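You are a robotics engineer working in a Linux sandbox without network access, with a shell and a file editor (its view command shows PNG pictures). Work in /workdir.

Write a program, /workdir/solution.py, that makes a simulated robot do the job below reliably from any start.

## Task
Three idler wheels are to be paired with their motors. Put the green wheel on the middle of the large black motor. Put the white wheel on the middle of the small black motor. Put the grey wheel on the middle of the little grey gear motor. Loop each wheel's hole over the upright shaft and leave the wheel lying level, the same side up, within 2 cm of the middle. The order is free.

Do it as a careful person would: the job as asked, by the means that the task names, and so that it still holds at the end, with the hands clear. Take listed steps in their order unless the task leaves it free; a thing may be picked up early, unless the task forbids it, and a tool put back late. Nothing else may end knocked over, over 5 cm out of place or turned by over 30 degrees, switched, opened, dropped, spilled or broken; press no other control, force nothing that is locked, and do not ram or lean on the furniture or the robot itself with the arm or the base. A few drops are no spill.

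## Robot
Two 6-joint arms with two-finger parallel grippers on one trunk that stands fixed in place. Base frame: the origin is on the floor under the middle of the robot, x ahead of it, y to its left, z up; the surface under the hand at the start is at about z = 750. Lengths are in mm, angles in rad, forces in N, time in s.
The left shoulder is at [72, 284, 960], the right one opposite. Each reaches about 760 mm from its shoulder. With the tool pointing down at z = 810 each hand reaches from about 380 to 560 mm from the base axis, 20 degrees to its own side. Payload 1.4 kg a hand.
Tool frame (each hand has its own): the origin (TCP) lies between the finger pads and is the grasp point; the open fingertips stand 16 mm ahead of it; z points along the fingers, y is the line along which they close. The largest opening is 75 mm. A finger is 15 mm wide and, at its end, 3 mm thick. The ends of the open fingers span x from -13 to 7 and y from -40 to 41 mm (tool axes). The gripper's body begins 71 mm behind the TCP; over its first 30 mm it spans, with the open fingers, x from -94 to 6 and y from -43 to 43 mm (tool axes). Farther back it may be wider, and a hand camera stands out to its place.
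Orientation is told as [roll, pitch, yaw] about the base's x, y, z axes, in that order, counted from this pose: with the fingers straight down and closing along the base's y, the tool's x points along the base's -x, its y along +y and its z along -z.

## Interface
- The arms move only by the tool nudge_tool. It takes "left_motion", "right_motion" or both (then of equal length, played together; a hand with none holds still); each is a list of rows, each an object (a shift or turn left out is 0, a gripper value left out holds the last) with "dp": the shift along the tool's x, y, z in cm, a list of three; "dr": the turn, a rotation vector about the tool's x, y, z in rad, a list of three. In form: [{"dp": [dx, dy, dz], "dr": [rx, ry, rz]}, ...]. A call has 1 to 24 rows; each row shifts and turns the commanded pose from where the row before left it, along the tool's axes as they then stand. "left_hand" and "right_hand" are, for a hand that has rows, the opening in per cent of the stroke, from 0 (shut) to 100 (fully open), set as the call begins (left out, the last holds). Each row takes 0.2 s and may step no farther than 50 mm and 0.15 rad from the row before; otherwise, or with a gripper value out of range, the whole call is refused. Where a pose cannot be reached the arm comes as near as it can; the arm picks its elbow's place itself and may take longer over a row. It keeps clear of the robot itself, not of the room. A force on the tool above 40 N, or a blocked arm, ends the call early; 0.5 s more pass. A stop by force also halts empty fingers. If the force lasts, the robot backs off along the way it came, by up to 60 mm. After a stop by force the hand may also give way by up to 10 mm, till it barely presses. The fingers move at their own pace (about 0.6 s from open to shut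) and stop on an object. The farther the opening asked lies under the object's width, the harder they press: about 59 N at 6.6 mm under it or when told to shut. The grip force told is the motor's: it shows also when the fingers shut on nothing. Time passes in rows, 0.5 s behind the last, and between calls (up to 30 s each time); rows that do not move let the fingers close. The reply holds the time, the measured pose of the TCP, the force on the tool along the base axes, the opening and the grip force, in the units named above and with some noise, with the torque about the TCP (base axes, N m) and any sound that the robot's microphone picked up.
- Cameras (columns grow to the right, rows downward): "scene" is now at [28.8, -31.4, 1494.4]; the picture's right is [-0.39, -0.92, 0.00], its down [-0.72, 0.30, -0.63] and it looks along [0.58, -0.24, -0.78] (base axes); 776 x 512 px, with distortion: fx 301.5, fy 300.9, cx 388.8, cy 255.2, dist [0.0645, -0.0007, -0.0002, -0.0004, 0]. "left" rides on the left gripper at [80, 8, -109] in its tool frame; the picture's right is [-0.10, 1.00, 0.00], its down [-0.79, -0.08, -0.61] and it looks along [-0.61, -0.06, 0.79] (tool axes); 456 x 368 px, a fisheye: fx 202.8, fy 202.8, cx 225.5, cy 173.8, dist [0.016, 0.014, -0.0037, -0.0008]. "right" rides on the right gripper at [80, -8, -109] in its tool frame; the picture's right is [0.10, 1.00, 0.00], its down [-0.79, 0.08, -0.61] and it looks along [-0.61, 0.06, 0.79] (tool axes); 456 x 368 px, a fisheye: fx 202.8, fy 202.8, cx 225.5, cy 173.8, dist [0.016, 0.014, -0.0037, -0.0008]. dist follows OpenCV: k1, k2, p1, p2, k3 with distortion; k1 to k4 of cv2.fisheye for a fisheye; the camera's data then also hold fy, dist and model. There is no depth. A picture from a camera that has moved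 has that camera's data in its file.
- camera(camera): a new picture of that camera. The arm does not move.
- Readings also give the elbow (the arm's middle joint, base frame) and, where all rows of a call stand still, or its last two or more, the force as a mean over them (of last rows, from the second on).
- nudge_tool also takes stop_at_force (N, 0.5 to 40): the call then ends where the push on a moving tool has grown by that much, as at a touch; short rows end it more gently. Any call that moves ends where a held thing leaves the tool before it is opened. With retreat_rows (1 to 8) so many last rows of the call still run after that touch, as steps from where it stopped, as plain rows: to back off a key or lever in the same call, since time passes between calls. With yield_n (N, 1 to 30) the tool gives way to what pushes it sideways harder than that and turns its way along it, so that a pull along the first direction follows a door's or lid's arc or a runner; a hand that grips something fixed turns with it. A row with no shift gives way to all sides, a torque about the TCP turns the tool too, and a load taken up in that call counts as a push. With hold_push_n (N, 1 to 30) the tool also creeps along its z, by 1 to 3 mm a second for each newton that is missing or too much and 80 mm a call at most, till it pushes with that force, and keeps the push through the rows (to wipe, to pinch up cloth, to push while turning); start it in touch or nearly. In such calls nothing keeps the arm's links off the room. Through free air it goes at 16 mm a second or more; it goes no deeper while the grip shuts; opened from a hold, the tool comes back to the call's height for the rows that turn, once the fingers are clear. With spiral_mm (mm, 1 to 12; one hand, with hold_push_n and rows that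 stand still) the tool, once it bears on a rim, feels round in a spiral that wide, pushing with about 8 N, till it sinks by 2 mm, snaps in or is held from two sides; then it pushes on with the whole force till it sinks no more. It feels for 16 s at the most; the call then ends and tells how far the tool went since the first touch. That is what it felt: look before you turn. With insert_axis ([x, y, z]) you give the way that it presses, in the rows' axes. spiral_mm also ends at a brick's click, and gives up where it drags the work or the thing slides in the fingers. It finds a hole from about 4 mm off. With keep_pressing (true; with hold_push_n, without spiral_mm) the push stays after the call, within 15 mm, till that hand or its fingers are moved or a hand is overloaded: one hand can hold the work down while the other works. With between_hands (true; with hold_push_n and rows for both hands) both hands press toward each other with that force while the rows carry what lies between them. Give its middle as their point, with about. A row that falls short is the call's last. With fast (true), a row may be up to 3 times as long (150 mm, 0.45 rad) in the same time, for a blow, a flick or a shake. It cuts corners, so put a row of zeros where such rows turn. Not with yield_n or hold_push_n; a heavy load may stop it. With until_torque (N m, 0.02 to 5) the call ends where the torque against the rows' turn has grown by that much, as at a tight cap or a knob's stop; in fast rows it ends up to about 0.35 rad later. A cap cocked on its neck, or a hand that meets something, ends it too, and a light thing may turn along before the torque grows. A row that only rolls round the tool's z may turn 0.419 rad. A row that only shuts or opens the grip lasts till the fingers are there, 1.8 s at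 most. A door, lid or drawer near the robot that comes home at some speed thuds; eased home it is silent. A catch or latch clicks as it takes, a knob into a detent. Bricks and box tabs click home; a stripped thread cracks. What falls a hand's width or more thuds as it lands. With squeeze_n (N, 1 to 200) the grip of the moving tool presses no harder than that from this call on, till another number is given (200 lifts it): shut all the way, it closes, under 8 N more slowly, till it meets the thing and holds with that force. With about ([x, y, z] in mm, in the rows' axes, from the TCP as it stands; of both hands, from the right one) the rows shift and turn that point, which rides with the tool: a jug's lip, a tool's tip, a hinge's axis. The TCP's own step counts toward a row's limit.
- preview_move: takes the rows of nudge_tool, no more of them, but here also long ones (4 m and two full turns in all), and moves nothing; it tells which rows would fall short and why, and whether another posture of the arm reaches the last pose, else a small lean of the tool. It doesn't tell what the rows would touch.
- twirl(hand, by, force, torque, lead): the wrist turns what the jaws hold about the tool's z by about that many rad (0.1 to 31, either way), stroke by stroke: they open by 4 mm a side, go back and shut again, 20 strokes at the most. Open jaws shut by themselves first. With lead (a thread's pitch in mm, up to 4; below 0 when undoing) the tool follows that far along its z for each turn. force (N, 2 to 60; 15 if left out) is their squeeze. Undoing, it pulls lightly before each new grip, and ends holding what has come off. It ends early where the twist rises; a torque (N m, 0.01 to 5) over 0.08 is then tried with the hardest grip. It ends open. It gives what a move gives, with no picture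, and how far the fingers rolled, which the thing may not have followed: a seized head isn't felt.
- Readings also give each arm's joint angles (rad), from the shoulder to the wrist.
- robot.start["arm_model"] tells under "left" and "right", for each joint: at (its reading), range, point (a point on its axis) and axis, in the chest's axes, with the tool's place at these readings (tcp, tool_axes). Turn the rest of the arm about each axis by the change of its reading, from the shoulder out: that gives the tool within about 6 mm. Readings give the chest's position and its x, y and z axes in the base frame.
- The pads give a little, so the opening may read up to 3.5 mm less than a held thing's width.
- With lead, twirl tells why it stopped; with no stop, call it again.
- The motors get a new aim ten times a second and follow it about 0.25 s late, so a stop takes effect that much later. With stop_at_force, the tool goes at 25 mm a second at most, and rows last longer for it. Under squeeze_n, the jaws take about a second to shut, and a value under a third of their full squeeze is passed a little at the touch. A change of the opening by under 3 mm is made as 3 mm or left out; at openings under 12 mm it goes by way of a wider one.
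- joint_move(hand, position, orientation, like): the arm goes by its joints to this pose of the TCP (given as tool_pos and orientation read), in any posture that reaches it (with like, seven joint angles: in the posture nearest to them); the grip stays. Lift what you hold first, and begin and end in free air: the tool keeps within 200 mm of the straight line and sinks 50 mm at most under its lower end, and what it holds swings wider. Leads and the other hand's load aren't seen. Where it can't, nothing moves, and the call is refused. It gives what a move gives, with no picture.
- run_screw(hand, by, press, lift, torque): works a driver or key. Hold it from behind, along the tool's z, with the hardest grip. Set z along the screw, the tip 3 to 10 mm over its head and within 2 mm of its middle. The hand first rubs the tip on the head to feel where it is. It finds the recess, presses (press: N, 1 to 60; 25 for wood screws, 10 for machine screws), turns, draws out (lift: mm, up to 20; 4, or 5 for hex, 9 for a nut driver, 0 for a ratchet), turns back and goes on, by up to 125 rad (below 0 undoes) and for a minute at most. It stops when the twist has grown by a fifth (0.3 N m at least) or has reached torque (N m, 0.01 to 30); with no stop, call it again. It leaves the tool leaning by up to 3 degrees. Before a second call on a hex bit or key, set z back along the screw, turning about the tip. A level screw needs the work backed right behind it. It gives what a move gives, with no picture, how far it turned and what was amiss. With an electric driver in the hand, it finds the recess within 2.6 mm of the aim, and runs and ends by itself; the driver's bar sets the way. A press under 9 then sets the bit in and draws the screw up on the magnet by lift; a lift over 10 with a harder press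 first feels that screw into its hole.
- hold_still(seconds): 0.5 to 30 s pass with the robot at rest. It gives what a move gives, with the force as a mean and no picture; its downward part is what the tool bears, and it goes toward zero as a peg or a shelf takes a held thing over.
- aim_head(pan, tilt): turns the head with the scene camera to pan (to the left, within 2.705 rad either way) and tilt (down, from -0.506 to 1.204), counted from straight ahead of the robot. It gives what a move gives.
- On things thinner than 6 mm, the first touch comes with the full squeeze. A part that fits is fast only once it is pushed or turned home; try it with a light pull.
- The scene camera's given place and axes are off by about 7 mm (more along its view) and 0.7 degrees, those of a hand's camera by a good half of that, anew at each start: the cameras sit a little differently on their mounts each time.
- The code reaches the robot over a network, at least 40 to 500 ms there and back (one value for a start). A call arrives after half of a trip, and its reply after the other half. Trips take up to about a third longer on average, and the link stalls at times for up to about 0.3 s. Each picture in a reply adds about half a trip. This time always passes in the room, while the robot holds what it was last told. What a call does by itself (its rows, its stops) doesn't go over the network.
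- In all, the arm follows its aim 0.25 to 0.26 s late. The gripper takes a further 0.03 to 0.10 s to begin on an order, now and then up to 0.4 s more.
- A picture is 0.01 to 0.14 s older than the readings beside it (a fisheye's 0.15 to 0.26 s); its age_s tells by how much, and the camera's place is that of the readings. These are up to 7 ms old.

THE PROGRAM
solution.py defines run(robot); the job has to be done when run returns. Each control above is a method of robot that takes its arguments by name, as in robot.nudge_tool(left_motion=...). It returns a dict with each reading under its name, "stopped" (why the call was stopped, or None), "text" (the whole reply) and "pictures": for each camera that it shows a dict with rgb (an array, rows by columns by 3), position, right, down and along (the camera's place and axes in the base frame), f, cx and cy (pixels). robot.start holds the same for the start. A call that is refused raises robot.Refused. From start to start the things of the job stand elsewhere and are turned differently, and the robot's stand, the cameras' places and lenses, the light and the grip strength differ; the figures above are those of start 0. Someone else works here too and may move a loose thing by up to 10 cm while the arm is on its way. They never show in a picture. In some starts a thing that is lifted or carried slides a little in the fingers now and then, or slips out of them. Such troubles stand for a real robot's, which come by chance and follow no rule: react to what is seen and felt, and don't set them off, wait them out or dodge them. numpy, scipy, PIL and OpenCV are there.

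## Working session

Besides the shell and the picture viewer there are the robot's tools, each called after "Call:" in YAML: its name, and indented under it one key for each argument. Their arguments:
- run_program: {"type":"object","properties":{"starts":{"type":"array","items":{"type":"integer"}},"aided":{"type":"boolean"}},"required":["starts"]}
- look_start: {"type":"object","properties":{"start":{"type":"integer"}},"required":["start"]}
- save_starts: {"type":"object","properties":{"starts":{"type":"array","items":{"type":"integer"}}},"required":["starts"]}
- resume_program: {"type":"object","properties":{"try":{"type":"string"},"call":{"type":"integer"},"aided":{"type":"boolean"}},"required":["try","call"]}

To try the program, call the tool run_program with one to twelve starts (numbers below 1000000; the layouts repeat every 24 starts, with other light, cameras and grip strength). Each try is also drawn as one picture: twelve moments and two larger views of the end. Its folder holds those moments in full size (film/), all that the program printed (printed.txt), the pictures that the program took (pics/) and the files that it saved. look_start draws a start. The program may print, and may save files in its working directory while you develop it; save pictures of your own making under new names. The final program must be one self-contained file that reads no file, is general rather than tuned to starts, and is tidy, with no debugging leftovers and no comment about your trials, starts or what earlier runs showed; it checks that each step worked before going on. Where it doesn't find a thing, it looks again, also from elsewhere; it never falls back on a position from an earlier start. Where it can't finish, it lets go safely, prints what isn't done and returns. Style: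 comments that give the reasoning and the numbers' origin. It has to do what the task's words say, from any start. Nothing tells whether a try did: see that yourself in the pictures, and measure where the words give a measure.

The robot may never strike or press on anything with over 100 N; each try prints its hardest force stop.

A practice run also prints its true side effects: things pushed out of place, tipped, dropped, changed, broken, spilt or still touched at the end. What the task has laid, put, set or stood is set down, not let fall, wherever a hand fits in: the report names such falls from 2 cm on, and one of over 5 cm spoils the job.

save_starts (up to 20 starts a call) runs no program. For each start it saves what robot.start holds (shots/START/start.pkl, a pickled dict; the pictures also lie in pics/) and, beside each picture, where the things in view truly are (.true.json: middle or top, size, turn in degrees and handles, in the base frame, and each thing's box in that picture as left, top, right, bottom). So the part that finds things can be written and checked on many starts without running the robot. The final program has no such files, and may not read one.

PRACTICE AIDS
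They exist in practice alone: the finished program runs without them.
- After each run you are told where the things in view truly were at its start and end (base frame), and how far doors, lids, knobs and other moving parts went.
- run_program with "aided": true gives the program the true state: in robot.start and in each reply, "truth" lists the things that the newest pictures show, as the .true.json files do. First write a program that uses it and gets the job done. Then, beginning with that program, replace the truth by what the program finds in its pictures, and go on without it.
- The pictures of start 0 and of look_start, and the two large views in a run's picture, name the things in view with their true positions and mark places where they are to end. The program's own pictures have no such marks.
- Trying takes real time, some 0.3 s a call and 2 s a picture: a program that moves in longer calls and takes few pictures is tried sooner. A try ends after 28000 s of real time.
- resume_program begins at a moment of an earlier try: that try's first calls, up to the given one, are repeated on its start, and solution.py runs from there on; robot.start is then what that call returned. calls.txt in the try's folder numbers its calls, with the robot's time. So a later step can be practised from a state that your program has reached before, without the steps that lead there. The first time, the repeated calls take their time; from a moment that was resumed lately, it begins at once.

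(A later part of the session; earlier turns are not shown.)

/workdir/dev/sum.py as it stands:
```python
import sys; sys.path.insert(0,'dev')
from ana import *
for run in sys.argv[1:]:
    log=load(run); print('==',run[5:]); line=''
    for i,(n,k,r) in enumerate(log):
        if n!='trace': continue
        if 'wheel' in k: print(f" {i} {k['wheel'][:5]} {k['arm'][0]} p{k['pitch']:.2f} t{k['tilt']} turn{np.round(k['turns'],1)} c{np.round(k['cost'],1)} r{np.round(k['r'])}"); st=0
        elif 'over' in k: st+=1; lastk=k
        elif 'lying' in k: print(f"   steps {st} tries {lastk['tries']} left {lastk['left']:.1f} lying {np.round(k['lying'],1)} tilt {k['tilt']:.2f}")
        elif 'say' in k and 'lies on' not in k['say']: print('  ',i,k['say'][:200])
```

Call:
run_program:
  starts: [25,26,28,29,30,31,32,33,51,38]
  aided: true

```text
start 25: the program ran to its end; ended at 435 s after 452 calls; force stops 0; side effects: none; picture: runs/014_start25/film.png
truly, at the start (base frame, mm): green idler wheel middle [576.0, -126.0, 756.0], turned -7.0 degrees; large stepper motor middle [325.0, 47.0, 775.0], turned 91.0 degrees; white idler wheel middle [467.0, 89.0, 756.0], turned 73.0 degrees; small stepper motor marked x middle [575.0, -48.0, 770.0], turned 46.0 degrees; grey idler wheel middle [522.0, 275.0, 756.0], turned 162.0 degrees; small gear motor middle [673.0, 133.0, 763.0], turned 83.0 degrees; large stepper motor shaft middle [325.0, 43.0, 809.0], turned to 0.0 degrees (shut 0.0, open 360.0); black cable clip middle [384.0, 58.0, 755.0], turned 63.0 degrees; tight bore of the white idler wheel middle [467.0, 89.0, 758.0], slid to 0.0 (shut 0.0, open 5.0); bottle cap middle [360.0, -700.0, 966.0], turned 90.0 degrees; brown prototype board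 middle [400.0, 0.0, 752.0], turned 59.0 degrees; boom upper link middle [562.0, -439.0, 987.0], turned to -0.0 degrees (shut 0.0, open 20.0); boom forearm middle [567.0, -408.0, 1056.0], turned to 0.0 degrees (shut 0.0, open 25.0); boom signal wire middle [585.0, -333.0, 980.0]; water bottle middle [360.0, -700.0, 854.0], turned 90.0 degrees; yellow motor strap middle [398.0, -76.0, 752.0], turned 63.0 degrees
truly, at the end (base frame, mm): green idler wheel middle [326.0, 43.0, 807.0], turned 13.0 degrees; large stepper motor middle [325.0, 48.0, 775.0], turned 91.0 degrees; white idler wheel middle [574.0, -50.0, 796.0], turned 41.0 degrees; small stepper motor marked x middle [575.0, -48.0, 770.0], turned 46.0 degrees; grey idler wheel middle [675.0, 132.0, 779.0], turned 128.0 degrees; small gear motor middle [676.0, 132.0, 763.0], turned 84.0 degrees; bottle cap middle [360.0, -700.0, 966.0], turned 90.0 degrees; water bottle middle [360.0, -700.0, 854.0], turned 90.0 degrees; boom upper link middle [562.0, -439.0, 987.0], turned to -0.0 degrees (shut 0.0, open 20.0); boom forearm middle [567.0, -408.0, 1056.0], turned to 0.0 degrees (shut 0.0, open 25.0); boom signal wire middle [585.0, -333.0, 980.0]; boom servo wire middle [597.0, -338.0, 966.0]; boom turntable middle [607.0, -349.0, 852.0], turned to -0.0 degrees (shut 0.0, open 20.0); red link wire middle [617.0, -492.0, 822.0]; black base cable middle [598.0, -435.0, 781.0]
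truly, parts that move: large stepper motor shaft turns from 0 (shut) to 360 (open) degrees: 0 at the start, 0 to 0 on the way, 0 at the end; tight bore of the white idler wheel slides from 0 (shut) to 5 (open) mm: 0 at the start, 0 to 0 on the way, 0 at the end; boom upper link turns from 0 (shut) to 20 (open) degrees: -0 at the start, -0 to -0 on the way, -0 at the end; boom forearm turns from 0 (shut) to 25 (open) degrees: 0 at the start, 0 to 0 on the way, 0 at the end; boom turntable turns from 0 (shut) to 20 (open) degrees: -0 at the start, -0 to -0 on the way, -0 at the end; gear motor shaft turns from 0 (shut) to 360 (open) degrees: 0 at the start, 0 to 0 on the way, -0 at the end; lens focus ring turns from 0 (shut) to 120 (open) degrees: 0 at the start, 0 to 0 on the way, 0 at the end; camera head turns from 0 (shut) to 40 (open) degrees: 0 at the start, 0 to 0 on the way, 0 at the end
The white wheel lies on the small motor.
The green wheel lies on the large motor.
Setback: the grey wheel is not where it just was.
Setback: the grey wheel did not go over the shaft.
The grey wheel lies on the gear motor.

start 26: the program ran to its end; ended at 358 s after 260 calls; force stops 0; side effects: none; picture: runs/014_start26/film.png
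truly, at the start (base frame, mm): green idler wheel middle [456.0, -265.0, 756.0], turned -8.0 degrees; large stepper motor middle [367.0, -276.0, 775.0], turned 164.0 degrees; white idler wheel middle [408.0, -85.0, 756.0], turned -11.0 degrees; small stepper motor marked x middle [585.0, -86.0, 770.0], turned -155.0 degrees; grey idler wheel middle [421.0, 163.0, 756.0], turned 171.0 degrees; small gear motor middle [520.0, 108.0, 763.0], turned -27.0 degrees; large stepper motor shaft middle [371.0, -277.0, 809.0], turned to 0.0 degrees (shut 0.0, open 360.0); boom signal wire middle [535.0, -333.0, 980.0]; boom servo wire middle [547.0, -338.0, 966.0]; black cable clip middle [334.0, -72.0, 755.0], turned 63.0 degrees; yellow motor strap middle [348.0, -206.0, 752.0], turned 63.0 degrees; boom forearm middle [517.0, -408.0, 1056.0], turned to 0.0 degrees (shut 0.0, open 25.0); brown prototype board middle [350.0, -130.0, 752.0], turned 59.0 degrees; boom upper link middle [512.0, -439.0, 987.0], turned to -0.0 degrees (shut 0.0, open 20.0); boom video cable middle [581.0, -344.0, 980.0]; boom turntable middle [557.0, -349.0, 852.0], turned to -0.0 degrees (shut 0.0, open 20.0)
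truly, at the end (base frame, mm): green idler wheel middle [373.0, -276.0, 807.0], turned 21.0 degrees; large stepper motor middle [367.0, -276.0, 775.0], turned 164.0 degrees; white idler wheel middle [590.0, -84.0, 796.0], turned -14.0 degrees; small stepper motor marked x middle [585.0, -86.0, 770.0], turned -155.0 degrees; grey idler wheel middle [515.0, 112.0, 779.0], turned 168.0 degrees; small gear motor middle [514.0, 110.0, 763.0], turned -22.0 degrees; water bottle middle [310.0, -700.0, 854.0], turned 90.0 degrees; large stepper motor shaft middle [371.0, -277.0, 809.0], turned to 0.0 degrees (shut 0.0, open 360.0); tight bore of the green idler wheel middle [373.0, -276.0, 809.0], slid to 0.0 (shut 0.0, open 5.0); boom upper link middle [512.0, -439.0, 987.0], turned to -0.0 degrees (shut 0.0, open 20.0); boom forearm middle [517.0, -408.0, 1056.0], turned to 0.0 degrees (shut 0.0, open 25.0); boom signal wire middle [535.0, -333.0, 980.0]; boom servo wire middle [547.0, -338.0, 966.0]; yellow motor strap middle [348.0, -206.0, 752.0], turned 63.0 degrees; boom turntable middle [557.0, -349.0, 852.0], turned to -0.0 degrees (shut 0.0, open 20.0); red link wire middle [567.0, -492.0, 822.0]
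truly, parts that move: large stepper motor shaft turns from 0 (shut) to 360 (open) degrees: 0 at the start, 0 to 0 on the way, 0 at the end; boom forearm turns from 0 (shut) to 25 (open) degrees: 0 at the start, 0 to 0 on the way, 0 at the end; boom upper link turns from 0 (shut) to 20 (open) degrees: -0 at the start, -0 to -0 on the way, -0 at the end; boom turntable turns from 0 (shut) to 20 (open) degrees: -0 at the start, -0 to -0 on the way, -0 at the end; gear motor shaft turns from 0 (shut) to 360 (open) degrees: 0 at the start, 0 to 0 on the way, 0 at the end; camera head turns from 0 (shut) to 40 (open) degrees: 0 at the start, 0 to 0 on the way, 0 at the end; tight bore of the white idler wheel slides from 0 (shut) to 5 (open) mm: 0 at the start, 0 to 0 on the way, 0 at the end; tight bore of the green idler wheel slides from 0 (shut) to 5 (open) mm: 0 at the start, 0 to 0 on the way, 0 at the end
Setback: the white wheel is not where it just was.
The white wheel lies on the small motor.
The grey wheel lies on the gear motor.
Setback: the large motor is not to be reached with this grip.
The green wheel lies on the large motor.

start 28: the program ran to its end; ended at 257 s after 178 calls; force stops 0; side effects: none; picture: runs/014_start28/film.png
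truly, at the start (base frame, mm): green idler wheel middle [622.0, -296.0, 756.0], turned -91.0 degrees; large stepper motor middle [377.0, -355.0, 775.0], turned -36.0 degrees; white idler wheel middle [407.0, -88.0, 756.0], turned -67.0 degrees; small stepper motor marked x middle [611.0, -185.0, 770.0], turned 28.0 degrees; grey idler wheel middle [580.0, 77.0, 756.0], turned -152.0 degrees; small gear motor middle [674.0, -1.0, 763.0], turned 15.0 degrees; large stepper motor shaft middle [373.0, -352.0, 809.0], turned to 0.0 degrees (shut 0.0, open 360.0); bottle cap middle [410.0, -750.0, 966.0], turned 90.0 degrees; water bottle middle [410.0, -750.0, 854.0], turned 90.0 degrees; black cable clip middle [434.0, -187.0, 755.0], turned 63.0 degrees; yellow motor strap middle [448.0, -321.0, 752.0], turned 63.0 degrees; brown prototype board middle [450.0, -245.0, 752.0], turned 59.0 degrees; boom upper link middle [612.0, -489.0, 987.0], turned to -0.0 degrees (shut 0.0, open 20.0); boom forearm middle [617.0, -458.0, 1056.0], turned to 0.0 degrees (shut 0.0, open 25.0); boom signal wire middle [635.0, -383.0, 980.0]; boom servo wire middle [647.0, -388.0, 966.0]
truly, at the end (base frame, mm): green idler wheel middle [376.0, -352.0, 807.0], turned -56.0 degrees; large stepper motor middle [377.0, -355.0, 775.0], turned -36.0 degrees; white idler wheel middle [606.0, -188.0, 796.0], turned -86.0 degrees; small stepper motor marked x middle [611.0, -185.0, 770.0], turned 28.0 degrees; grey idler wheel middle [677.0, -1.0, 779.0], turned -156.0 degrees; small gear motor middle [677.0, -2.0, 763.0], turned 17.0 degrees; tight bore of the green idler wheel middle [376.0, -352.0, 809.0], slid to 0.0 (shut 0.0, open 5.0); bottle cap middle [410.0, -750.0, 966.0],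 turned 90.0 degrees; yellow motor strap middle [448.0, -321.0, 752.0], turned 63.0 degrees; water bottle middle [410.0, -750.0, 854.0], turned 90.0 degrees; brown prototype board middle [450.0, -245.0, 752.0], turned 59.0 degrees; boom upper link middle [612.0, -489.0, 987.0], turned to -0.0 degrees (shut 0.0, open 20.0); boom forearm middle [617.0, -458.0, 1056.0], turned to 0.0 degrees (shut 0.0, open 25.0); black cable clip middle [434.0, -187.0, 755.0], turned 63.0 degrees; boom signal wire middle [635.0, -383.0, 980.0]
truly, parts that move: large stepper motor shaft turns from 0 (shut) to 360 (open) degrees: 0 at the start, 0 to 0 on the way, 0 at the end; boom upper link turns from 0 (shut) to 20 (open) degrees: -0 at the start, -0 to -0 on the way, -0 at the end; boom forearm turns from 0 (shut) to 25 (open) degrees: 0 at the start, 0 to 0 on the way, 0 at the end; boom turntable turns from 0 (shut) to 20 (open) degrees: -0 at the start, -0 to -0 on the way, -0 at the end; tight bore of the white idler wheel slides from 0 (shut) to 5 (open) mm: 0 at the start, 0 to 0 on the way, 0 at the end; shaft of the small stepper motor marked x turns from 0 (shut) to 360 (open) degrees: -0 at the start, -0 to -0 on the way, 0 at the end; tight bore of the green idler wheel slides from 0 (shut) to 5 (open) mm: 0 at the start, 0 to 0 on the way, 0 at the end; gear motor shaft turns from 0 (shut) to 360 (open) degrees: 0 at the start, 0 to 0 on the way, -0 at the end
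The white wheel lies on the small motor.
The green wheel lies on the large motor.
The grey wheel lies on the gear motor.

start 29: the program ran to its end; ended at 233 s after 203 calls; force stops 0; side effects: none; picture: runs/014_start29/film.png
truly, at the start (base frame, mm): green idler wheel middle [482.0, -32.0, 756.0], turned -23.0 degrees; large stepper motor middle [329.0, 45.0, 775.0], turned -20.0 degrees; white idler wheel middle [515.0, 207.0, 756.0], turned 137.0 degrees; small stepper motor marked x middle [607.0, 219.0, 770.0], turned 52.0 degrees; grey idler wheel middle [512.0, 480.0, 756.0], turned 127.0 degrees; small gear motor middle [598.0, 296.0, 763.0], turned 90.0 degrees; boom upper link middle [562.0, -439.0, 987.0], turned to -0.0 degrees (shut 0.0, open 20.0); boom signal wire middle [585.0, -333.0, 980.0]; boom forearm middle [567.0, -408.0, 1056.0], turned to 0.0 degrees (shut 0.0, open 25.0); boom servo wire middle [597.0, -338.0, 966.0]; black cable clip middle [384.0, 143.0, 755.0], turned 63.0 degrees; boom turntable middle [607.0, -349.0, 852.0], turned to -0.0 degrees (shut 0.0, open 20.0); large stepper motor shaft middle [325.0, 46.0, 809.0], turned to 0.0 degrees (shut 0.0, open 360.0); boom video cable middle [631.0, -344.0, 980.0]; black base cable middle [598.0, -435.0, 781.0]; brown prototype board middle [400.0, 85.0, 752.0], turned 59.0 degrees
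truly, at the end (base frame, mm): green idler wheel middle [326.0, 47.0, 807.0], turned 13.0 degrees; large stepper motor middle [329.0, 45.0, 775.0], turned -20.0 degrees; white idler wheel middle [604.0, 215.0, 796.0], turned 127.0 degrees; small stepper motor marked x middle [607.0, 219.0, 770.0], turned 52.0 degrees; grey idler wheel middle [599.0, 297.0, 779.0], turned 76.0 degrees; small gear motor middle [600.0, 296.0, 763.0], turned 90.0 degrees; bottle cap middle [360.0, -700.0, 966.0], turned 90.0 degrees; water bottle middle [360.0, -700.0, 854.0], turned 90.0 degrees; boom upper link middle [562.0, -439.0, 987.0], turned to -0.0 degrees (shut 0.0, open 20.0); boom forearm middle [567.0, -408.0, 1056.0], turned to 0.0 degrees (shut 0.0, open 25.0); boom signal wire middle [585.0, -333.0, 980.0]; boom servo wire middle [597.0, -338.0, 966.0]; black cable clip middle [384.0, 143.0, 755.0], turned 63.0 degrees; boom turntable middle [607.0, -349.0, 852.0], turned to -0.0 degrees (shut 0.0, open 20.0); black base cable middle [598.0, -435.0, 781.0]; boom video cable middle [631.0, -344.0, 980.0]
truly, parts that move: boom upper link turns from 0 (shut) to 20 (open) degrees: -0 at the start, -0 to -0 on the way, -0 at the end; boom forearm turns from 0 (shut) to 25 (open) degrees: 0 at the start, 0 to 0 on the way, 0 at the end; boom turntable turns from 0 (shut) to 20 (open) degrees: -0 at the start, -0 to -0 on the way, -0 at the end; large stepper motor shaft turns from 0 (shut) to 360 (open) degrees: 0 at the start, 0 to 0 on the way, -0 at the end; gear motor shaft turns from 0 (shut) to 360 (open) degrees: 0 at the start, 0 to 0 on the way, -0 at the end; tight bore of the white idler wheel slides from 0 (shut) to 5 (open) mm: 0 at the start, 0 to 0 on the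 way, 0 at the end; shaft of the small stepper motor marked x turns from 0 (shut) to 360 (open) degrees: 0 at the start, 0 to 0 on the way, -0 at the end; tight bore of the green idler wheel slides from 0 (shut) to 5 (open) mm: 0 at the start, 0 to 0 on the way, 0 at the end
The white wheel lies on the small motor.
The green wheel lies on the large motor.
The grey wheel lies on the gear motor.

start 30: the program ran to its end; ended at 291 s after 190 calls; force stops 0; side effects: none; picture: runs/014_start30/film.png
truly, at the start (base frame, mm): green idler wheel middle [606.0, -287.0, 756.0], turned -89.0 degrees; large stepper motor middle [434.0, -339.0, 775.0], turned 110.0 degrees; white idler wheel middle [421.0, -17.0, 756.0], turned -70.0 degrees; small stepper motor marked x middle [674.0, -32.0, 770.0], turned -107.0 degrees; grey idler wheel middle [401.0, 117.0, 756.0], turned -25.0 degrees; small gear motor middle [553.0, -111.0, 763.0], turned 180.0 degrees; bottle cap middle [360.0, -750.0, 966.0], turned 90.0 degrees; water bottle middle [360.0, -750.0, 854.0], turned 90.0 degrees; tight bore of the grey idler wheel middle [401.0, 117.0, 758.0], slid to 0.0 (shut 0.0, open 5.0); black cable clip middle [384.0, -134.0, 755.0], turned 63.0 degrees; boom upper link middle [562.0, -489.0, 987.0], turned to -0.0 degrees (shut 0.0, open 20.0); large stepper motor shaft middle [436.0, -343.0, 809.0], turned to 0.0 degrees (shut 0.0, open 360.0); brown prototype board middle [400.0, -192.0, 752.0], turned 59.0 degrees; boom forearm middle [567.0, -458.0, 1056.0], turned to 0.0 degrees (shut 0.0, open 25.0); red link wire middle [617.0, -542.0, 822.0]; gear motor shaft middle [553.0, -113.0, 783.0], turned to 0.0 degrees (shut 0.0, open 360.0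)
truly, at the end (base frame, mm): green idler wheel middle [437.0, -344.0, 807.0], turned -39.0 degrees; large stepper motor middle [434.0, -339.0, 775.0], turned 110.0 degrees; white idler wheel middle [675.0, -28.0, 796.0], turned -97.0 degrees; small stepper motor marked x middle [674.0, -32.0, 770.0], turned -106.0 degrees; grey idler wheel middle [552.0, -112.0, 779.0], turned -70.0 degrees; small gear motor middle [551.0, -111.0, 763.0], turned 179.0 degrees; large stepper motor shaft middle [436.0, -343.0, 809.0], turned to -0.0 degrees (shut 0.0, open 360.0); tight bore of the green idler wheel middle [437.0, -344.0, 809.0], slid to 0.0 (shut 0.0, open 5.0); water bottle middle [360.0, -750.0, 854.0], turned 90.0 degrees; boom upper link middle [562.0, -489.0, 987.0], turned to -0.0 degrees (shut 0.0, open 20.0); yellow motor strap middle [398.0, -268.0, 752.0], turned 63.0 degrees; boom forearm middle [567.0, -458.0, 1056.0], turned to 0.0 degrees (shut 0.0, open 25.0); boom signal wire middle [585.0, -383.0, 980.0]; boom servo wire middle [597.0, -388.0, 966.0]; brown prototype board middle [400.0, -192.0, 752.0], turned 59.0 degrees; boom turntable middle [607.0, -399.0, 852.0], turned to -0.0 degrees (shut 0.0, open 20.0)
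truly, parts that move: tight bore of the grey idler wheel slides from 0 (shut) to 5 (open) mm: 0 at the start, 0 to 0 on the way, 0 at the end; boom upper link turns from 0 (shut) to 20 (open) degrees: -0 at the start, -0 to -0 on the way, -0 at the end; large stepper motor shaft turns from 0 (shut) to 360 (open) degrees: 0 at the start, 0 to 0 on the way, -0 at the end; boom forearm turns from 0 (shut) to 25 (open) degrees: 0 at the start, 0 to 0 on the way, 0 at the end; gear motor shaft turns from 0 (shut) to 360 (open) degrees: 0 at the start, 0 to 0 on the way, 0 at the end; boom turntable turns from 0 (shut) to 20 (open) degrees: -0 at the start, -0 to -0 on the way, -0 at the end; tight bore of the white idler wheel slides from 0 (shut) to 5 (open) mm: 0 at the start, 0 to 0 on the way, 0 at the end; shaft of the small stepper motor marked x turns from 0 (shut) to 360 (open) degrees: -0 at the start, -0 to -0 on the way, 0 at the end
Setback: the grey wheel is not where it just was.
The grey wheel lies on the gear motor.
The white wheel lies on the small motor.
The green wheel lies on the large motor.

start 31: the program ran to its end; ended at 235 s after 187 calls; force stops 0; side effects: none; picture: runs/014_start31/film.png
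truly, at the start (base frame, mm): green idler wheel middle [481.0, -287.0, 756.0], turned -110.0 degrees; large stepper motor middle [278.0, -400.0, 775.0], turned -52.0 degrees; white idler wheel middle [443.0, -157.0, 756.0], turned 156.0 degrees; small stepper motor marked x middle [560.0, -119.0, 770.0], turned 44.0 degrees; grey idler wheel middle [379.0, 77.0, 756.0], turned -142.0 degrees; small gear motor middle [514.0, -28.0, 763.0], turned 95.0 degrees; large stepper motor shaft middle [275.0, -396.0, 809.0], turned to 0.0 degrees (shut 0.0, open 360.0); boom signal wire middle [535.0, -383.0, 980.0]; boom servo wire middle [547.0, -388.0, 966.0]; brown prototype board middle [350.0, -288.0, 752.0], turned 59.0 degrees; boom forearm middle [517.0, -458.0, 1056.0], turned to 0.0 degrees (shut 0.0, open 25.0); black cable clip middle [334.0, -230.0, 755.0], turned 63.0 degrees; yellow motor strap middle [348.0, -364.0, 752.0], turned 63.0 degrees; boom upper link middle [512.0, -489.0, 987.0], turned to -0.0 degrees (shut 0.0, open 20.0); boom video cable middle [581.0, -394.0, 980.0]; boom turntable middle [557.0, -399.0, 852.0], turned to -0.0 degrees (shut 0.0, open 20.0)
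truly, at the end (base frame, mm): green idler wheel middle [276.0, -396.0, 807.0], turned -163.0 degrees; large stepper motor middle [278.0, -400.0, 775.0], turned -52.0 degrees; white idler wheel middle [558.0, -121.0, 796.0], turned 159.0 degrees; small stepper motor marked x middle [560.0, -119.0, 770.0], turned 44.0 degrees; grey idler wheel middle [514.0, -30.0, 779.0], turned -143.0 degrees; small gear motor middle [515.0, -29.0, 763.0], turned 95.0 degrees; large stepper motor shaft middle [275.0, -396.0, 809.0], turned to -0.0 degrees (shut 0.0, open 360.0); tight bore of the green idler wheel middle [276.0, -396.0, 809.0], slid to 0.0 (shut 0.0, open 5.0); yellow motor strap middle [348.0, -364.0, 752.0], turned 63.0 degrees; bottle cap middle [310.0, -750.0, 966.0], turned 90.0 degrees; boom upper link middle [512.0, -489.0, 987.0], turned to -0.0 degrees (shut 0.0, open 20.0); water bottle middle [310.0, -750.0, 854.0], turned 90.0 degrees; boom forearm middle [517.0, -458.0, 1056.0], turned to 0.0 degrees (shut 0.0, open 25.0); brown prototype board middle [350.0, -288.0, 752.0], turned 59.0 degrees; boom signal wire middle [535.0, -383.0, 980.0]; boom servo wire middle [547.0, -388.0, 966.0]
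truly, parts that move: large stepper motor shaft turns from 0 (shut) to 360 (open) degrees: 0 at the start, 0 to 0 on the way, -0 at the end; boom forearm turns from 0 (shut) to 25 (open) degrees: 0 at the start, 0 to 0 on the way, 0 at the end; boom upper link turns from 0 (shut) to 20 (open) degrees: -0 at the start, -0 to -0 on the way, -0 at the end; boom turntable turns from 0 (shut) to 20 (open) degrees: -0 at the start, -0 to -0 on the way, -0 at the end; gear motor shaft turns from 0 (shut) to 360 (open) degrees: 0 at the start, 0 to 0 on the way, 0 at the end; camera head turns from 0 (shut) to 40 (open) degrees: 0 at the start, 0 to 0 on the way, 0 at the end; tight bore of the white idler wheel slides from 0 (shut) to 5 (open) mm: 0 at the start, 0 to 0 on the way, 0 at the end; tight bore of the green idler wheel slides from 0 (shut) to 5 (open) mm: 0 at the start, 0 to 0 on the way, 0 at the end
Setback: the white wheel is not where it just was.
The white wheel lies on the small motor.
The grey wheel lies on the gear motor.
The green wheel lies on the large motor.

start 32: the program ran to its end; ended at 306 s after 199 calls; force stops 0; side effects: none; picture: runs/014_start32/film.png
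truly, at the start (base frame, mm): green idler wheel middle [628.0, -147.0, 756.0], turned -99.0 degrees; large stepper motor middle [406.0, -163.0, 775.0], turned -172.0 degrees; white idler wheel middle [560.0, 163.0, 756.0], turned 68.0 degrees; small stepper motor marked x middle [713.0, 26.0, 770.0], turned -74.0 degrees; grey idler wheel middle [565.0, 412.0, 756.0], turned 122.0 degrees; small gear motor middle [647.0, 179.0, 763.0], turned -37.0 degrees; boom upper link middle [612.0, -539.0, 987.0], turned to -0.0 degrees (shut 0.0, open 20.0); black cable clip middle [434.0, 66.0, 755.0], turned 63.0 degrees; boom signal wire middle [635.0, -433.0, 980.0]; boom forearm middle [617.0, -508.0, 1056.0], turned to 0.0 degrees (shut 0.0, open 25.0); boom servo wire middle [647.0, -438.0, 966.0]; brown prototype board middle [450.0, 8.0, 752.0], turned 59.0 degrees; boom turntable middle [657.0, -449.0, 852.0], turned to -0.0 degrees (shut 0.0, open 20.0); boom video cable middle [681.0, -444.0, 980.0]; black base cable middle [648.0, -534.0, 781.0]; water bottle middle [410.0, -800.0, 854.0], turned 90.0 degrees
truly, at the end (base frame, mm): green idler wheel middle [413.0, -162.0, 807.0], turned -93.0 degrees; large stepper motor middle [406.0, -163.0, 775.0], turned -172.0 degrees; white idler wheel middle [715.0, 30.0, 796.0], turned 46.0 degrees; small stepper motor marked x middle [713.0, 26.0, 770.0], turned -74.0 degrees; grey idler wheel middle [652.0, 180.0, 779.0], turned -176.0 degrees; small gear motor middle [649.0, 179.0, 763.0], turned -38.0 degrees; bottle cap middle [410.0, -800.0, 966.0], turned 90.0 degrees; large stepper motor shaft middle [410.0, -163.0, 809.0], turned to -0.0 degrees (shut 0.0, open 360.0); tight bore of the green idler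 wheel middle [413.0, -162.0, 809.0], slid to 0.0 (shut 0.0, open 5.0); boom upper link middle [612.0, -539.0, 987.0], turned to -0.0 degrees (shut 0.0, open 20.0); water bottle middle [410.0, -800.0, 854.0], turned 90.0 degrees; boom forearm middle [617.0, -508.0, 1056.0], turned to 0.0 degrees (shut 0.0, open 25.0); boom signal wire middle [635.0, -433.0, 980.0]; boom servo wire middle [647.0, -438.0, 966.0]
truly, parts that move: boom upper link turns from 0 (shut) to 20 (open) degrees: -0 at the start, -0 to -0 on the way, -0 at the end; boom forearm turns from 0 (shut) to 25 (open) degrees: 0 at the start, 0 to 0 on the way, 0 at the end; boom turntable turns from 0 (shut) to 20 (open) degrees: -0 at the start, -0 to -0 on the way, -0 at the end; large stepper motor shaft turns from 0 (shut) to 360 (open) degrees: 0 at the start, 0 to 0 on the way, -0 at the end; lens focus ring turns from 0 (shut) to 120 (open) degrees: 0 at the start, 0 to 0 on the way, 0 at the end; camera head turns from 0 (shut) to 40 (open) degrees: 0 at the start, 0 to 0 on the way, 0 at the end; tight bore of the green idler wheel slides from 0 (shut) to 5 (open) mm: 0 at the start, 0 to 0 on the way, 0 at the end; tight bore of the white idler wheel slides from 0 (shut) to 5 (open) mm: 0 at the start, 0 to 0 on the way, 0 at the end
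Setback: the green wheel is not where it just was.
The green wheel lies on the large motor.
The white wheel lies on the small motor.
The grey wheel lies on the gear motor.

start 33: the program ran to its end; ended at 321 s after 204 calls; force stops 0; side effects: none; picture: runs/014_start33/film.png
truly, at the start (base frame, mm): green idler wheel middle [501.0, -319.0, 756.0], turned 134.0 degrees; large stepper motor middle [318.0, -278.0, 775.0], turned 97.0 degrees; white idler wheel middle [435.0, -59.0, 756.0], turned -134.0 degrees; small stepper motor marked x middle [626.0, -130.0, 770.0], turned 172.0 degrees; grey idler wheel middle [519.0, 203.0, 756.0], turned -41.0 degrees; small gear motor middle [598.0, 137.0, 763.0], turned -73.0 degrees; large stepper motor shaft middle [319.0, -282.0, 809.0], turned to 0.0 degrees (shut 0.0, open 360.0); tight bore of the white idler wheel middle [435.0, -59.0, 758.0], slid to 0.0 (shut 0.0, open 5.0); black cable clip middle [384.0, -129.0, 755.0], turned 63.0 degrees; brown prototype board middle [400.0, -187.0, 752.0], turned 59.0 degrees; yellow motor strap middle [398.0, -263.0, 752.0], turned 63.0 degrees; tight bore of the grey idler wheel middle [519.0, 203.0, 758.0], slid to 0.0 (shut 0.0, open 5.0); boom signal wire middle [585.0, -383.0, 980.0]; boom servo wire middle [597.0, -388.0, 966.0]; boom forearm middle [567.0, -458.0, 1056.0], turned to 0.0 degrees (shut 0.0, open 25.0); boom video cable middle [631.0, -394.0, 980.0]
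truly, at the end (base frame, mm): green idler wheel middle [319.0, -282.0, 807.0], turned -163.0 degrees; large stepper motor middle [318.0, -278.0, 775.0], turned 97.0 degrees; white idler wheel middle [629.0, -131.0, 796.0], turned -141.0 degrees; small stepper motor marked x middle [626.0, -130.0, 770.0], turned 172.0 degrees; grey idler wheel middle [605.0, 135.0, 779.0], turned -46.0 degrees; small gear motor middle [603.0, 135.0, 763.0], turned -73.0 degrees; tight bore of the green idler wheel middle [319.0, -282.0, 809.0], slid to 0.0 (shut 0.0, open 5.0); large stepper motor shaft middle [319.0, -282.0, 809.0], turned to -0.0 degrees (shut 0.0, open 360.0); water bottle middle [360.0, -750.0, 854.0], turned 90.0 degrees; boom upper link middle [562.0, -489.0, 987.0], turned to -0.0 degrees (shut 0.0, open 20.0); yellow motor strap middle [398.0, -263.0, 752.0], turned 63.0 degrees; boom forearm middle [567.0, -458.0, 1056.0], turned to 0.0 degrees (shut 0.0, open 25.0); boom signal wire middle [585.0, -383.0, 980.0]; boom servo wire middle [597.0, -388.0, 966.0]; brown prototype board middle [400.0, -187.0, 752.0], turned 59.0 degrees; boom turntable middle [607.0, -399.0, 852.0], turned to -0.0 degrees (shut 0.0, open 20.0)
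truly, parts that move: large stepper motor shaft turns from 0 (shut) to 360 (open) degrees: 0 at the start, 0 to 0 on the way, -0 at the end; tight bore of the white idler wheel slides from 0 (shut) to 5 (open) mm: 0 at the start, 0 to 0 on the way, 0 at the end; tight bore of the grey idler wheel slides from 0 (shut) to 5 (open) mm: 0 at the start, 0 to 0 on the way, 0 at the end; boom forearm turns from 0 (shut) to 25 (open) degrees: 0 at the start, 0 to 0 on the way, 0 at the end; boom upper link turns from 0 (shut) to 20 (open) degrees: -0 at the start, -0 to -0 on the way, -0 at the end; boom turntable turns from 0 (shut) to 20 (open) degrees: -0 at the start, -0 to -0 on the way, -0 at the end; tight bore of the green idler wheel slides from 0 (shut) to 5 (open) mm: 0 at the start, 0 to 0 on the way, 0 at the end; gear motor shaft turns from 0 (shut) to 360 (open) degrees: 0 at the start, 0 to 0 on the way, 0 at the end
Setback: the white wheel is not where it just was.
The white wheel lies on the small motor.
The grey wheel lies on the gear motor.
The green wheel lies on the large motor.

start 51: the program ran to its end; ended at 270 s after 233 calls; force stops 0; side effects: none; picture: runs/014_start51/film.png
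truly, at the start (base frame, mm): green idler wheel middle [617.0, 306.0, 756.0], turned 21.0 degrees; large stepper motor middle [567.0, 135.0, 775.0], turned 23.0 degrees; white idler wheel middle [402.0, 416.0, 756.0], turned 23.0 degrees; small stepper motor marked x middle [539.0, 400.0, 770.0], turned -30.0 degrees; grey idler wheel middle [242.0, 369.0, 756.0], turned 5.0 degrees; small gear motor middle [489.0, 535.0, 763.0], turned -81.0 degrees; tight bore of the grey idler wheel middle [242.0, 369.0, 758.0], slid to 0.0 (shut 0.0, open 5.0); tight bore of the white idler wheel middle [402.0, 416.0, 758.0], slid to 0.0 (shut 0.0, open 5.0); black cable clip middle [386.0, 228.0, 755.0], turned 108.0 degrees; brown prototype board middle [438.0, 198.0, 752.0], turned 104.0 degrees; gear motor shaft middle [490.0, 535.0, 783.0], turned to 0.0 degrees (shut 0.0, open 360.0); yellow motor strap middle [491.0, 143.0, 752.0], turned 108.0 degrees; lens focus ring middle [706.0, 385.0, 1041.0], turned to 0.0 degrees (shut 0.0, open 120.0); camera head middle [712.0, 339.0, 1034.0], turned to 0.0 degrees (shut 0.0, open 40.0); boom signal wire middle [684.0, 213.0, 980.0]; boom servo wire middle [697.0, 218.0, 966.0]
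truly, at the end (base frame, mm): green idler wheel middle [565.0, 131.0, 807.0], turned 17.0 degrees; large stepper motor middle [567.0, 135.0, 775.0], turned 23.0 degrees; white idler wheel middle [536.0, 403.0, 796.0], turned 20.0 degrees; small stepper motor marked x middle [539.0, 400.0, 770.0], turned -30.0 degrees; grey idler wheel middle [493.0, 537.0, 779.0], turned -45.0 degrees; small gear motor middle [491.0, 536.0, 763.0], turned -81.0 degrees; gear motor shaft middle [492.0, 536.0, 783.0], turned to 0.0 degrees (shut 0.0, open 360.0); tight bore of the grey idler wheel middle [493.0, 537.0, 782.0], slid to 0.0 (shut 0.0, open 5.0); black cable clip middle [386.0, 228.0, 755.0], turned 108.0 degrees; shaft of the small stepper motor marked x middle [535.0, 402.0, 800.0], turned to 0.0 degrees (shut 0.0, open 360.0); tight bore of the white idler wheel middle [536.0, 403.0, 798.0], slid to 0.0 (shut 0.0, open 5.0); brown prototype board middle [438.0, 198.0, 752.0], turned 104.0 degrees
truly, parts that move: tight bore of the grey idler wheel slides from 0 (shut) to 5 (open) mm: 0 at the start, 0 to 0 on the way, 0 at the end; tight bore of the white idler wheel slides from 0 (shut) to 5 (open) mm: 0 at the start, 0 to 0 on the way, 0 at the end; gear motor shaft turns from 0 (shut) to 360 (open) degrees: 0 at the start, 0 to 0 on the way, 0 at the end; lens focus ring turns from 0 (shut) to 120 (open) degrees: 0 at the start, 0 to 0 on the way, 0 at the end; camera head turns from 0 (shut) to 40 (open) degrees: 0 at the start, 0 to 0 on the way, 0 at the end; press ram slides from 0 (shut) to 34 (open) mm: 0 at the start, 0 to 0 on the way, 0 at the end; large stepper motor shaft turns from 0 (shut) to 360 (open) degrees: 0 at the start, 0 to 0 on the way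, -0 at the end; shaft of the small stepper motor marked x turns from 0 (shut) to 360 (open) degrees: -0 at the start, -0 to -0 on the way, 0 at the end
The gear motor has been moved.
Setback: the bench has changed on the way to the white wheel.
The gear motor has been moved.
Setback: the bench has changed on the way to the white wheel.
Setback: the white wheel is not where it just was.
The white wheel lies on the small motor.
The green wheel lies on the large motor.
The grey wheel lies on the gear motor.

start 38: the program ran to its end; ended at 209 s after 186 calls; force stops 0; side effects: none; picture: runs/014_start38/film.png
truly, at the start (base frame, mm): green idler wheel middle [614.0, -263.0, 756.0], turned -139.0 degrees; large stepper motor middle [348.0, -209.0, 775.0], turned -98.0 degrees; white idler wheel middle [338.0, 19.0, 756.0], turned -169.0 degrees; small stepper motor marked x middle [576.0, 30.0, 770.0], turned -8.0 degrees; grey idler wheel middle [609.0, 125.0, 756.0], turned -114.0 degrees; small gear motor middle [491.0, 43.0, 763.0], turned 11.0 degrees; tight bore of the white idler wheel middle [338.0, 19.0, 758.0], slid to 0.0 (shut 0.0, open 5.0); boom upper link middle [512.0, -489.0, 987.0], turned to -0.0 degrees (shut 0.0, open 20.0); gear motor shaft middle [490.0, 45.0, 783.0], turned to 0.0 degrees (shut 0.0, open 360.0); boom forearm middle [517.0, -458.0, 1056.0], turned to 0.0 degrees (shut 0.0, open 25.0); bottle cap middle [310.0, -750.0, 966.0], turned 90.0 degrees; black cable clip middle [405.0, -54.0, 755.0], turned 63.0 degrees; boom signal wire middle [535.0, -383.0, 980.0]; boom servo wire middle [547.0, -388.0, 966.0]; water bottle middle [310.0, -750.0, 854.0], turned 90.0 degrees; brown prototype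 board middle [420.0, -112.0, 752.0], turned 59.0 degrees
truly, at the end (base frame, mm): green idler wheel middle [350.0, -204.0, 807.0], turned -96.0 degrees; large stepper motor middle [348.0, -209.0, 775.0], turned -98.0 degrees; white idler wheel middle [572.0, 33.0, 796.0], turned 161.0 degrees; small stepper motor marked x middle [576.0, 30.0, 770.0], turned -8.0 degrees; grey idler wheel middle [492.0, 43.0, 779.0], turned -114.0 degrees; small gear motor middle [492.0, 42.0, 763.0], turned 11.0 degrees; bottle cap middle [310.0, -750.0, 966.0], turned 90.0 degrees; boom upper link middle [512.0, -489.0, 987.0], turned to -0.0 degrees (shut 0.0, open 20.0); boom forearm middle [517.0, -458.0, 1056.0], turned to 0.0 degrees (shut 0.0, open 25.0); water bottle middle [310.0, -750.0, 854.0], turned 90.0 degrees; large stepper motor shaft middle [349.0, -205.0, 809.0], turned to 0.0 degrees (shut 0.0, open 360.0); tight bore of the green idler wheel middle [350.0, -204.0, 809.0], slid to 0.0 (shut 0.0, open 5.0); boom signal wire middle [535.0, -383.0, 980.0]; boom servo wire middle [547.0, -388.0, 966.0]; boom turntable middle [557.0, -399.0, 852.0], turned to -0.0 degrees (shut 0.0, open 20.0); boom video cable middle [581.0, -394.0, 980.0]
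truly, parts that move: tight bore of the white idler wheel slides from 0 (shut) to 5 (open) mm: 0 at the start, 0 to 0 on the way, 0 at the end; boom upper link turns from 0 (shut) to 20 (open) degrees: -0 at the start, -0 to -0 on the way, -0 at the end; gear motor shaft turns from 0 (shut) to 360 (open) degrees: 0 at the start, 0 to 0 on the way, 0 at the end; boom forearm turns from 0 (shut) to 25 (open) degrees: 0 at the start, 0 to 0 on the way, 0 at the end; large stepper motor shaft turns from 0 (shut) to 360 (open) degrees: 0 at the start, 0 to 0 on the way, 0 at the end; boom turntable turns from 0 (shut) to 20 (open) degrees: -0 at the start, -0 to -0 on the way, -0 at the end; press ram slides from 0 (shut) to 34 (open) mm: 0 at the start, 0 to 0 on the way, 0 at the end; tight bore of the grey idler wheel slides from 0 (shut) to 5 (open) mm: 0 at the start, 0 to 0 on the way, 0 at the end
The grey wheel lies on the gear motor.
The white wheel lies on the small motor.
The green wheel lies on the large motor.
```

```bash
cd /workdir && python3 dev/sum.py runs/014*
```

```text
== 014_start25
 8 white r p0.56 t0.0 turn[0.3 0. ] c[0.1 0. ] r[543. 548.]
   steps 9 tries 0 left 0.8 lying [ 2.7 -1.9  0.6] tilt 0.02
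 79 green r p0.56 t0.0 turn[0.5 0.3] c[0.9 0.3] r[525. 416.]
   steps 8 tries 0 left -0.3 lying [ 1.6 -0.1  1.2] tilt 0.01
 148 grey  l p0.80 t0.0 turn[0. 0.] c[0.4 0.8] r[442. 617.]
   155 Setback: the grey wheel is not where it just was.
 167 grey  l p0.80 t0.0 turn[0. 0.] c[0.4 0.8] r[350. 617.]
   480 Setback: the grey wheel did not go over the shaft.
 502 grey  l p0.72 t0.08 turn[-0.2 -0.5] c[0.5 3.2] r[467. 617.]
   steps 21 tries 1 left 1.9 lying [-0.7 -0.5  2.2] tilt 0.01
== 014_start26
 10 white r p0.56 t0.0 turn[0. 0.] c[0. 0.] r[415. 577.]
   17 Setback: the white wheel is not where it just was.
 27 white r p0.56 t0.0 turn[0. 0.] c[0. 0.] r[488. 577.]
   steps 8 tries 0 left -0.0 lying [ 2.7 -1.7  0.1] tilt 0.01
 95 grey  l p0.56 t0.0 turn[0. 0.] c[0. 0.] r[389. 502.]
   steps 18 tries 1 left 0.3 lying [ 0.1 -2.6  1.5] tilt 0.01
 194 green r p0.32 t0.0 turn[-0.5  0. ] c[5.4 0.6] r[404. 319.]
   241 Setback: the large motor is not to be reached with this grip.
 259 green r p0.56 t0.0 turn[0. 0.] c[0. 0.] r[479. 318.]
   steps 8 tries 0 left 0.5 lying [ 1.1 -2.5  0.3] tilt 0.01
== 014_start28
 10 white r p0.56 t0.0 turn[0. 0.] c[0. 0.] r[424. 571.]
   steps 8 tries 0 left -0.2 lying [ 0.8 -0.8  0.6] tilt 0.01
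 78 green r p0.64 t0.0 turn[-0.8  0. ] c[3.5 0. ] r[572. 328.]
   steps 8 tries 0 left 0.9 lying [ 3.  -3.6  0.3] tilt 0.00
 145 grey  l p0.80 t0.16 turn[0. 0.] c[0.4 8. ] r[569. 686.]
   steps 14 tries 0 left 3.6 lying [0.5 0.8 2.2] tilt 0.01
== 014_start29
 8 white l p0.56 t0.0 turn[ 0.  -0.2] c[0.  0.1] r[472. 557.]
   steps 7 tries 0 left -0.4 lying [ 0.2 -1.1  0.9] tilt 0.01
 73 green r p0.56 t0.0 turn[0.  0.2] c[0.  0.2] r[502. 436.]
   steps 9 tries 0 left -0.5 lying [ 4.7 -1.3  1.1] tilt 0.01
 145 grey  l p0.72 t0.0 turn[ 0.  -0.5] c[0.  1.1] r[492. 547.]
   steps 26 tries 1 left 0.7 lying [-1.7  0.1  2. ] tilt 0.02
== 014_start30
 12 grey  r p0.64 t0.0 turn[0.2 0. ] c[0.1 0. ] r[550. 549.]
   19 Setback: the grey wheel is not where it just was.
 32 grey  r p0.64 t0.0 turn[0.2 0. ] c[0.1 0. ] r[598. 549.]
   steps 8 tries 0 left 0.9 lying [-0.1 -1.2  1.5] tilt 0.01
 102 white r p0.80 t0.16 turn[ 0.  -0.2] c[0.4 5.8] r[472. 697.]
   steps 8 tries 0 left 3.1 lying [-1.1 -0.   1.5] tilt 0.01
 171 green r p0.80 t0.0 turn[-1.  0.] c[6.6 0.3] r[571. 397.]
   steps 8 tries 0 left 0.5 lying [ 0.8 -1.1  0.3] tilt 0.01
== 014_start31
 11 white r p0.56 t0.0 turn[0. 0.] c[0. 0.] r[413. 531.]
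   18 Setback: the white wheel is not where it just was.
 30 white r p0.56 t0.0 turn[0. 0.] c[0. 0.] r[474. 531.]
   steps 9 tries 0 left 0.6 lying [ 1.1 -0.6  0.3] tilt 0.01
 102 grey  l p0.64 t0.0 turn[0. 0.] c[0.  0.1] r[392. 561.]
   steps 9 tries 0 left 1.7 lying [ 2.1 -1.   2.7] tilt 0.01
 175 green r p0.64 t0.0 turn[-0.2 -0.8] c[0.1 1.2] r[424. 238.]
   steps 7 tries 0 left 0.5 lying [-0.4 -1.1  0.6] tilt 0.01
== 014_start32
 10 green r p0.64 t0.0 turn[0. 0.] c[0. 0.] r[594. 387.]
   17 Setback: the green wheel is not where it just was.
 27 green r p0.64 t0.0 turn[0. 0.] c[0. 0.] r[594. 387.]
   steps 10 tries 0 left 0.7 lying [4.6 0.2 0.9] tilt 0.00
 102 white l p0.80 t0.26 turn[0.5 0.2] c[ 9.  11.5] r[526. 708.]
   steps 8 tries 0 left 6.3 lying [ 4.2 -3.4  2.3] tilt 0.00
 170 grey  l p0.80 t0.0 turn[-0.8  0.8] c[ 1.8 18.7] r[525. 605.]
   steps 14 tries 0 left 0.7 lying [ 0.5 -3.8  1.2] tilt 0.03
== 014_start33
 10 white r p0.64 t0.0 turn[0. 0.] c[0. 0.] r[441. 589.]
   20 Setback: the white wheel is not where it just was.
 33 white r p0.64 t0.0 turn[0. 0.] c[0. 0.] r[476. 589.]
   steps 8 tries 0 left -0.4 lying [ 0.8 -0.5  0.6] tilt 0.01
 102 grey  l p0.64 t0.0 turn[0. 0.] c[0.  0.1] r[469. 560.]
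   steps 16 tries 0 left 1.9 lying [-1.9  0.8  2.2] tilt 0.01
 196 green r p0.48 t0.0 turn[-0.5  0.5] c[0.5 0.7] r[440. 260.]
   steps 8 tries 0 left 0.0 lying [ 0.7 -0.2  0.6] tilt 0.00
== 014_start38
 8 grey  l p0.56 t0.0 turn[-0.2  0. ] c[0.1 0. ] r[566. 495.]
   steps 18 tries 0 left 1.3 lying [0.7 0.8 1.7] tilt 0.02
 108 white r p0.64 t0.0 turn[0.3 0. ] c[0.1 0.1] r[421. 605.]
   steps 8 tries 0 left 0.2 lying [ 4.3 -0.5  0.6] tilt 0.01
 177 green r p0.72 t0.0 turn[-0.5  0. ] c[2.3 0.2] r[548. 301.]
   steps 8 tries 0 left 0.6 lying [ 2.  -0.9  1.2] tilt 0.01
== 014_start51
 11 white l p0.64 t0.0 turn[0. 0.] c[0. 0.] r[368. 491.]
   16 The gear motor has been moved.
   17 Setback: the bench has changed on the way to the white wheel.
 26 white l p0.64 t0.0 turn[0. 0.] c[0. 0.] r[368. 490.]
   31 The gear motor has been moved.
   32 Setback: the bench has changed on the way to the white wheel.
 41 white l p0.64 t0.0 turn[0. 0.] c[0. 0.] r[368. 491.]
   48 Setback: the white wheel is not where it just was.
 61 white l p0.64 t0.0 turn[0. 0.] c[0. 0.] r[300. 490.]
   steps 8 tries 0 left 0.5 lying [ 2.3 -1.1  1.1] tilt 0.00
 129 green l p0.80 t0.0 turn[-0.2  0. ] c[1.2 0.3] r[561. 535.]
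   steps 8 tries 0 left 0.5 lying [ 2.5 -3.   1.5] tilt 0.01
 198 grey  l p0.56 t0.0 turn[1. 0.] c[2. 0.] r[201. 489.]
   steps 20 tries 0 left 2.6 lying [-0.7  0.3  4.9] tilt 0.01
```

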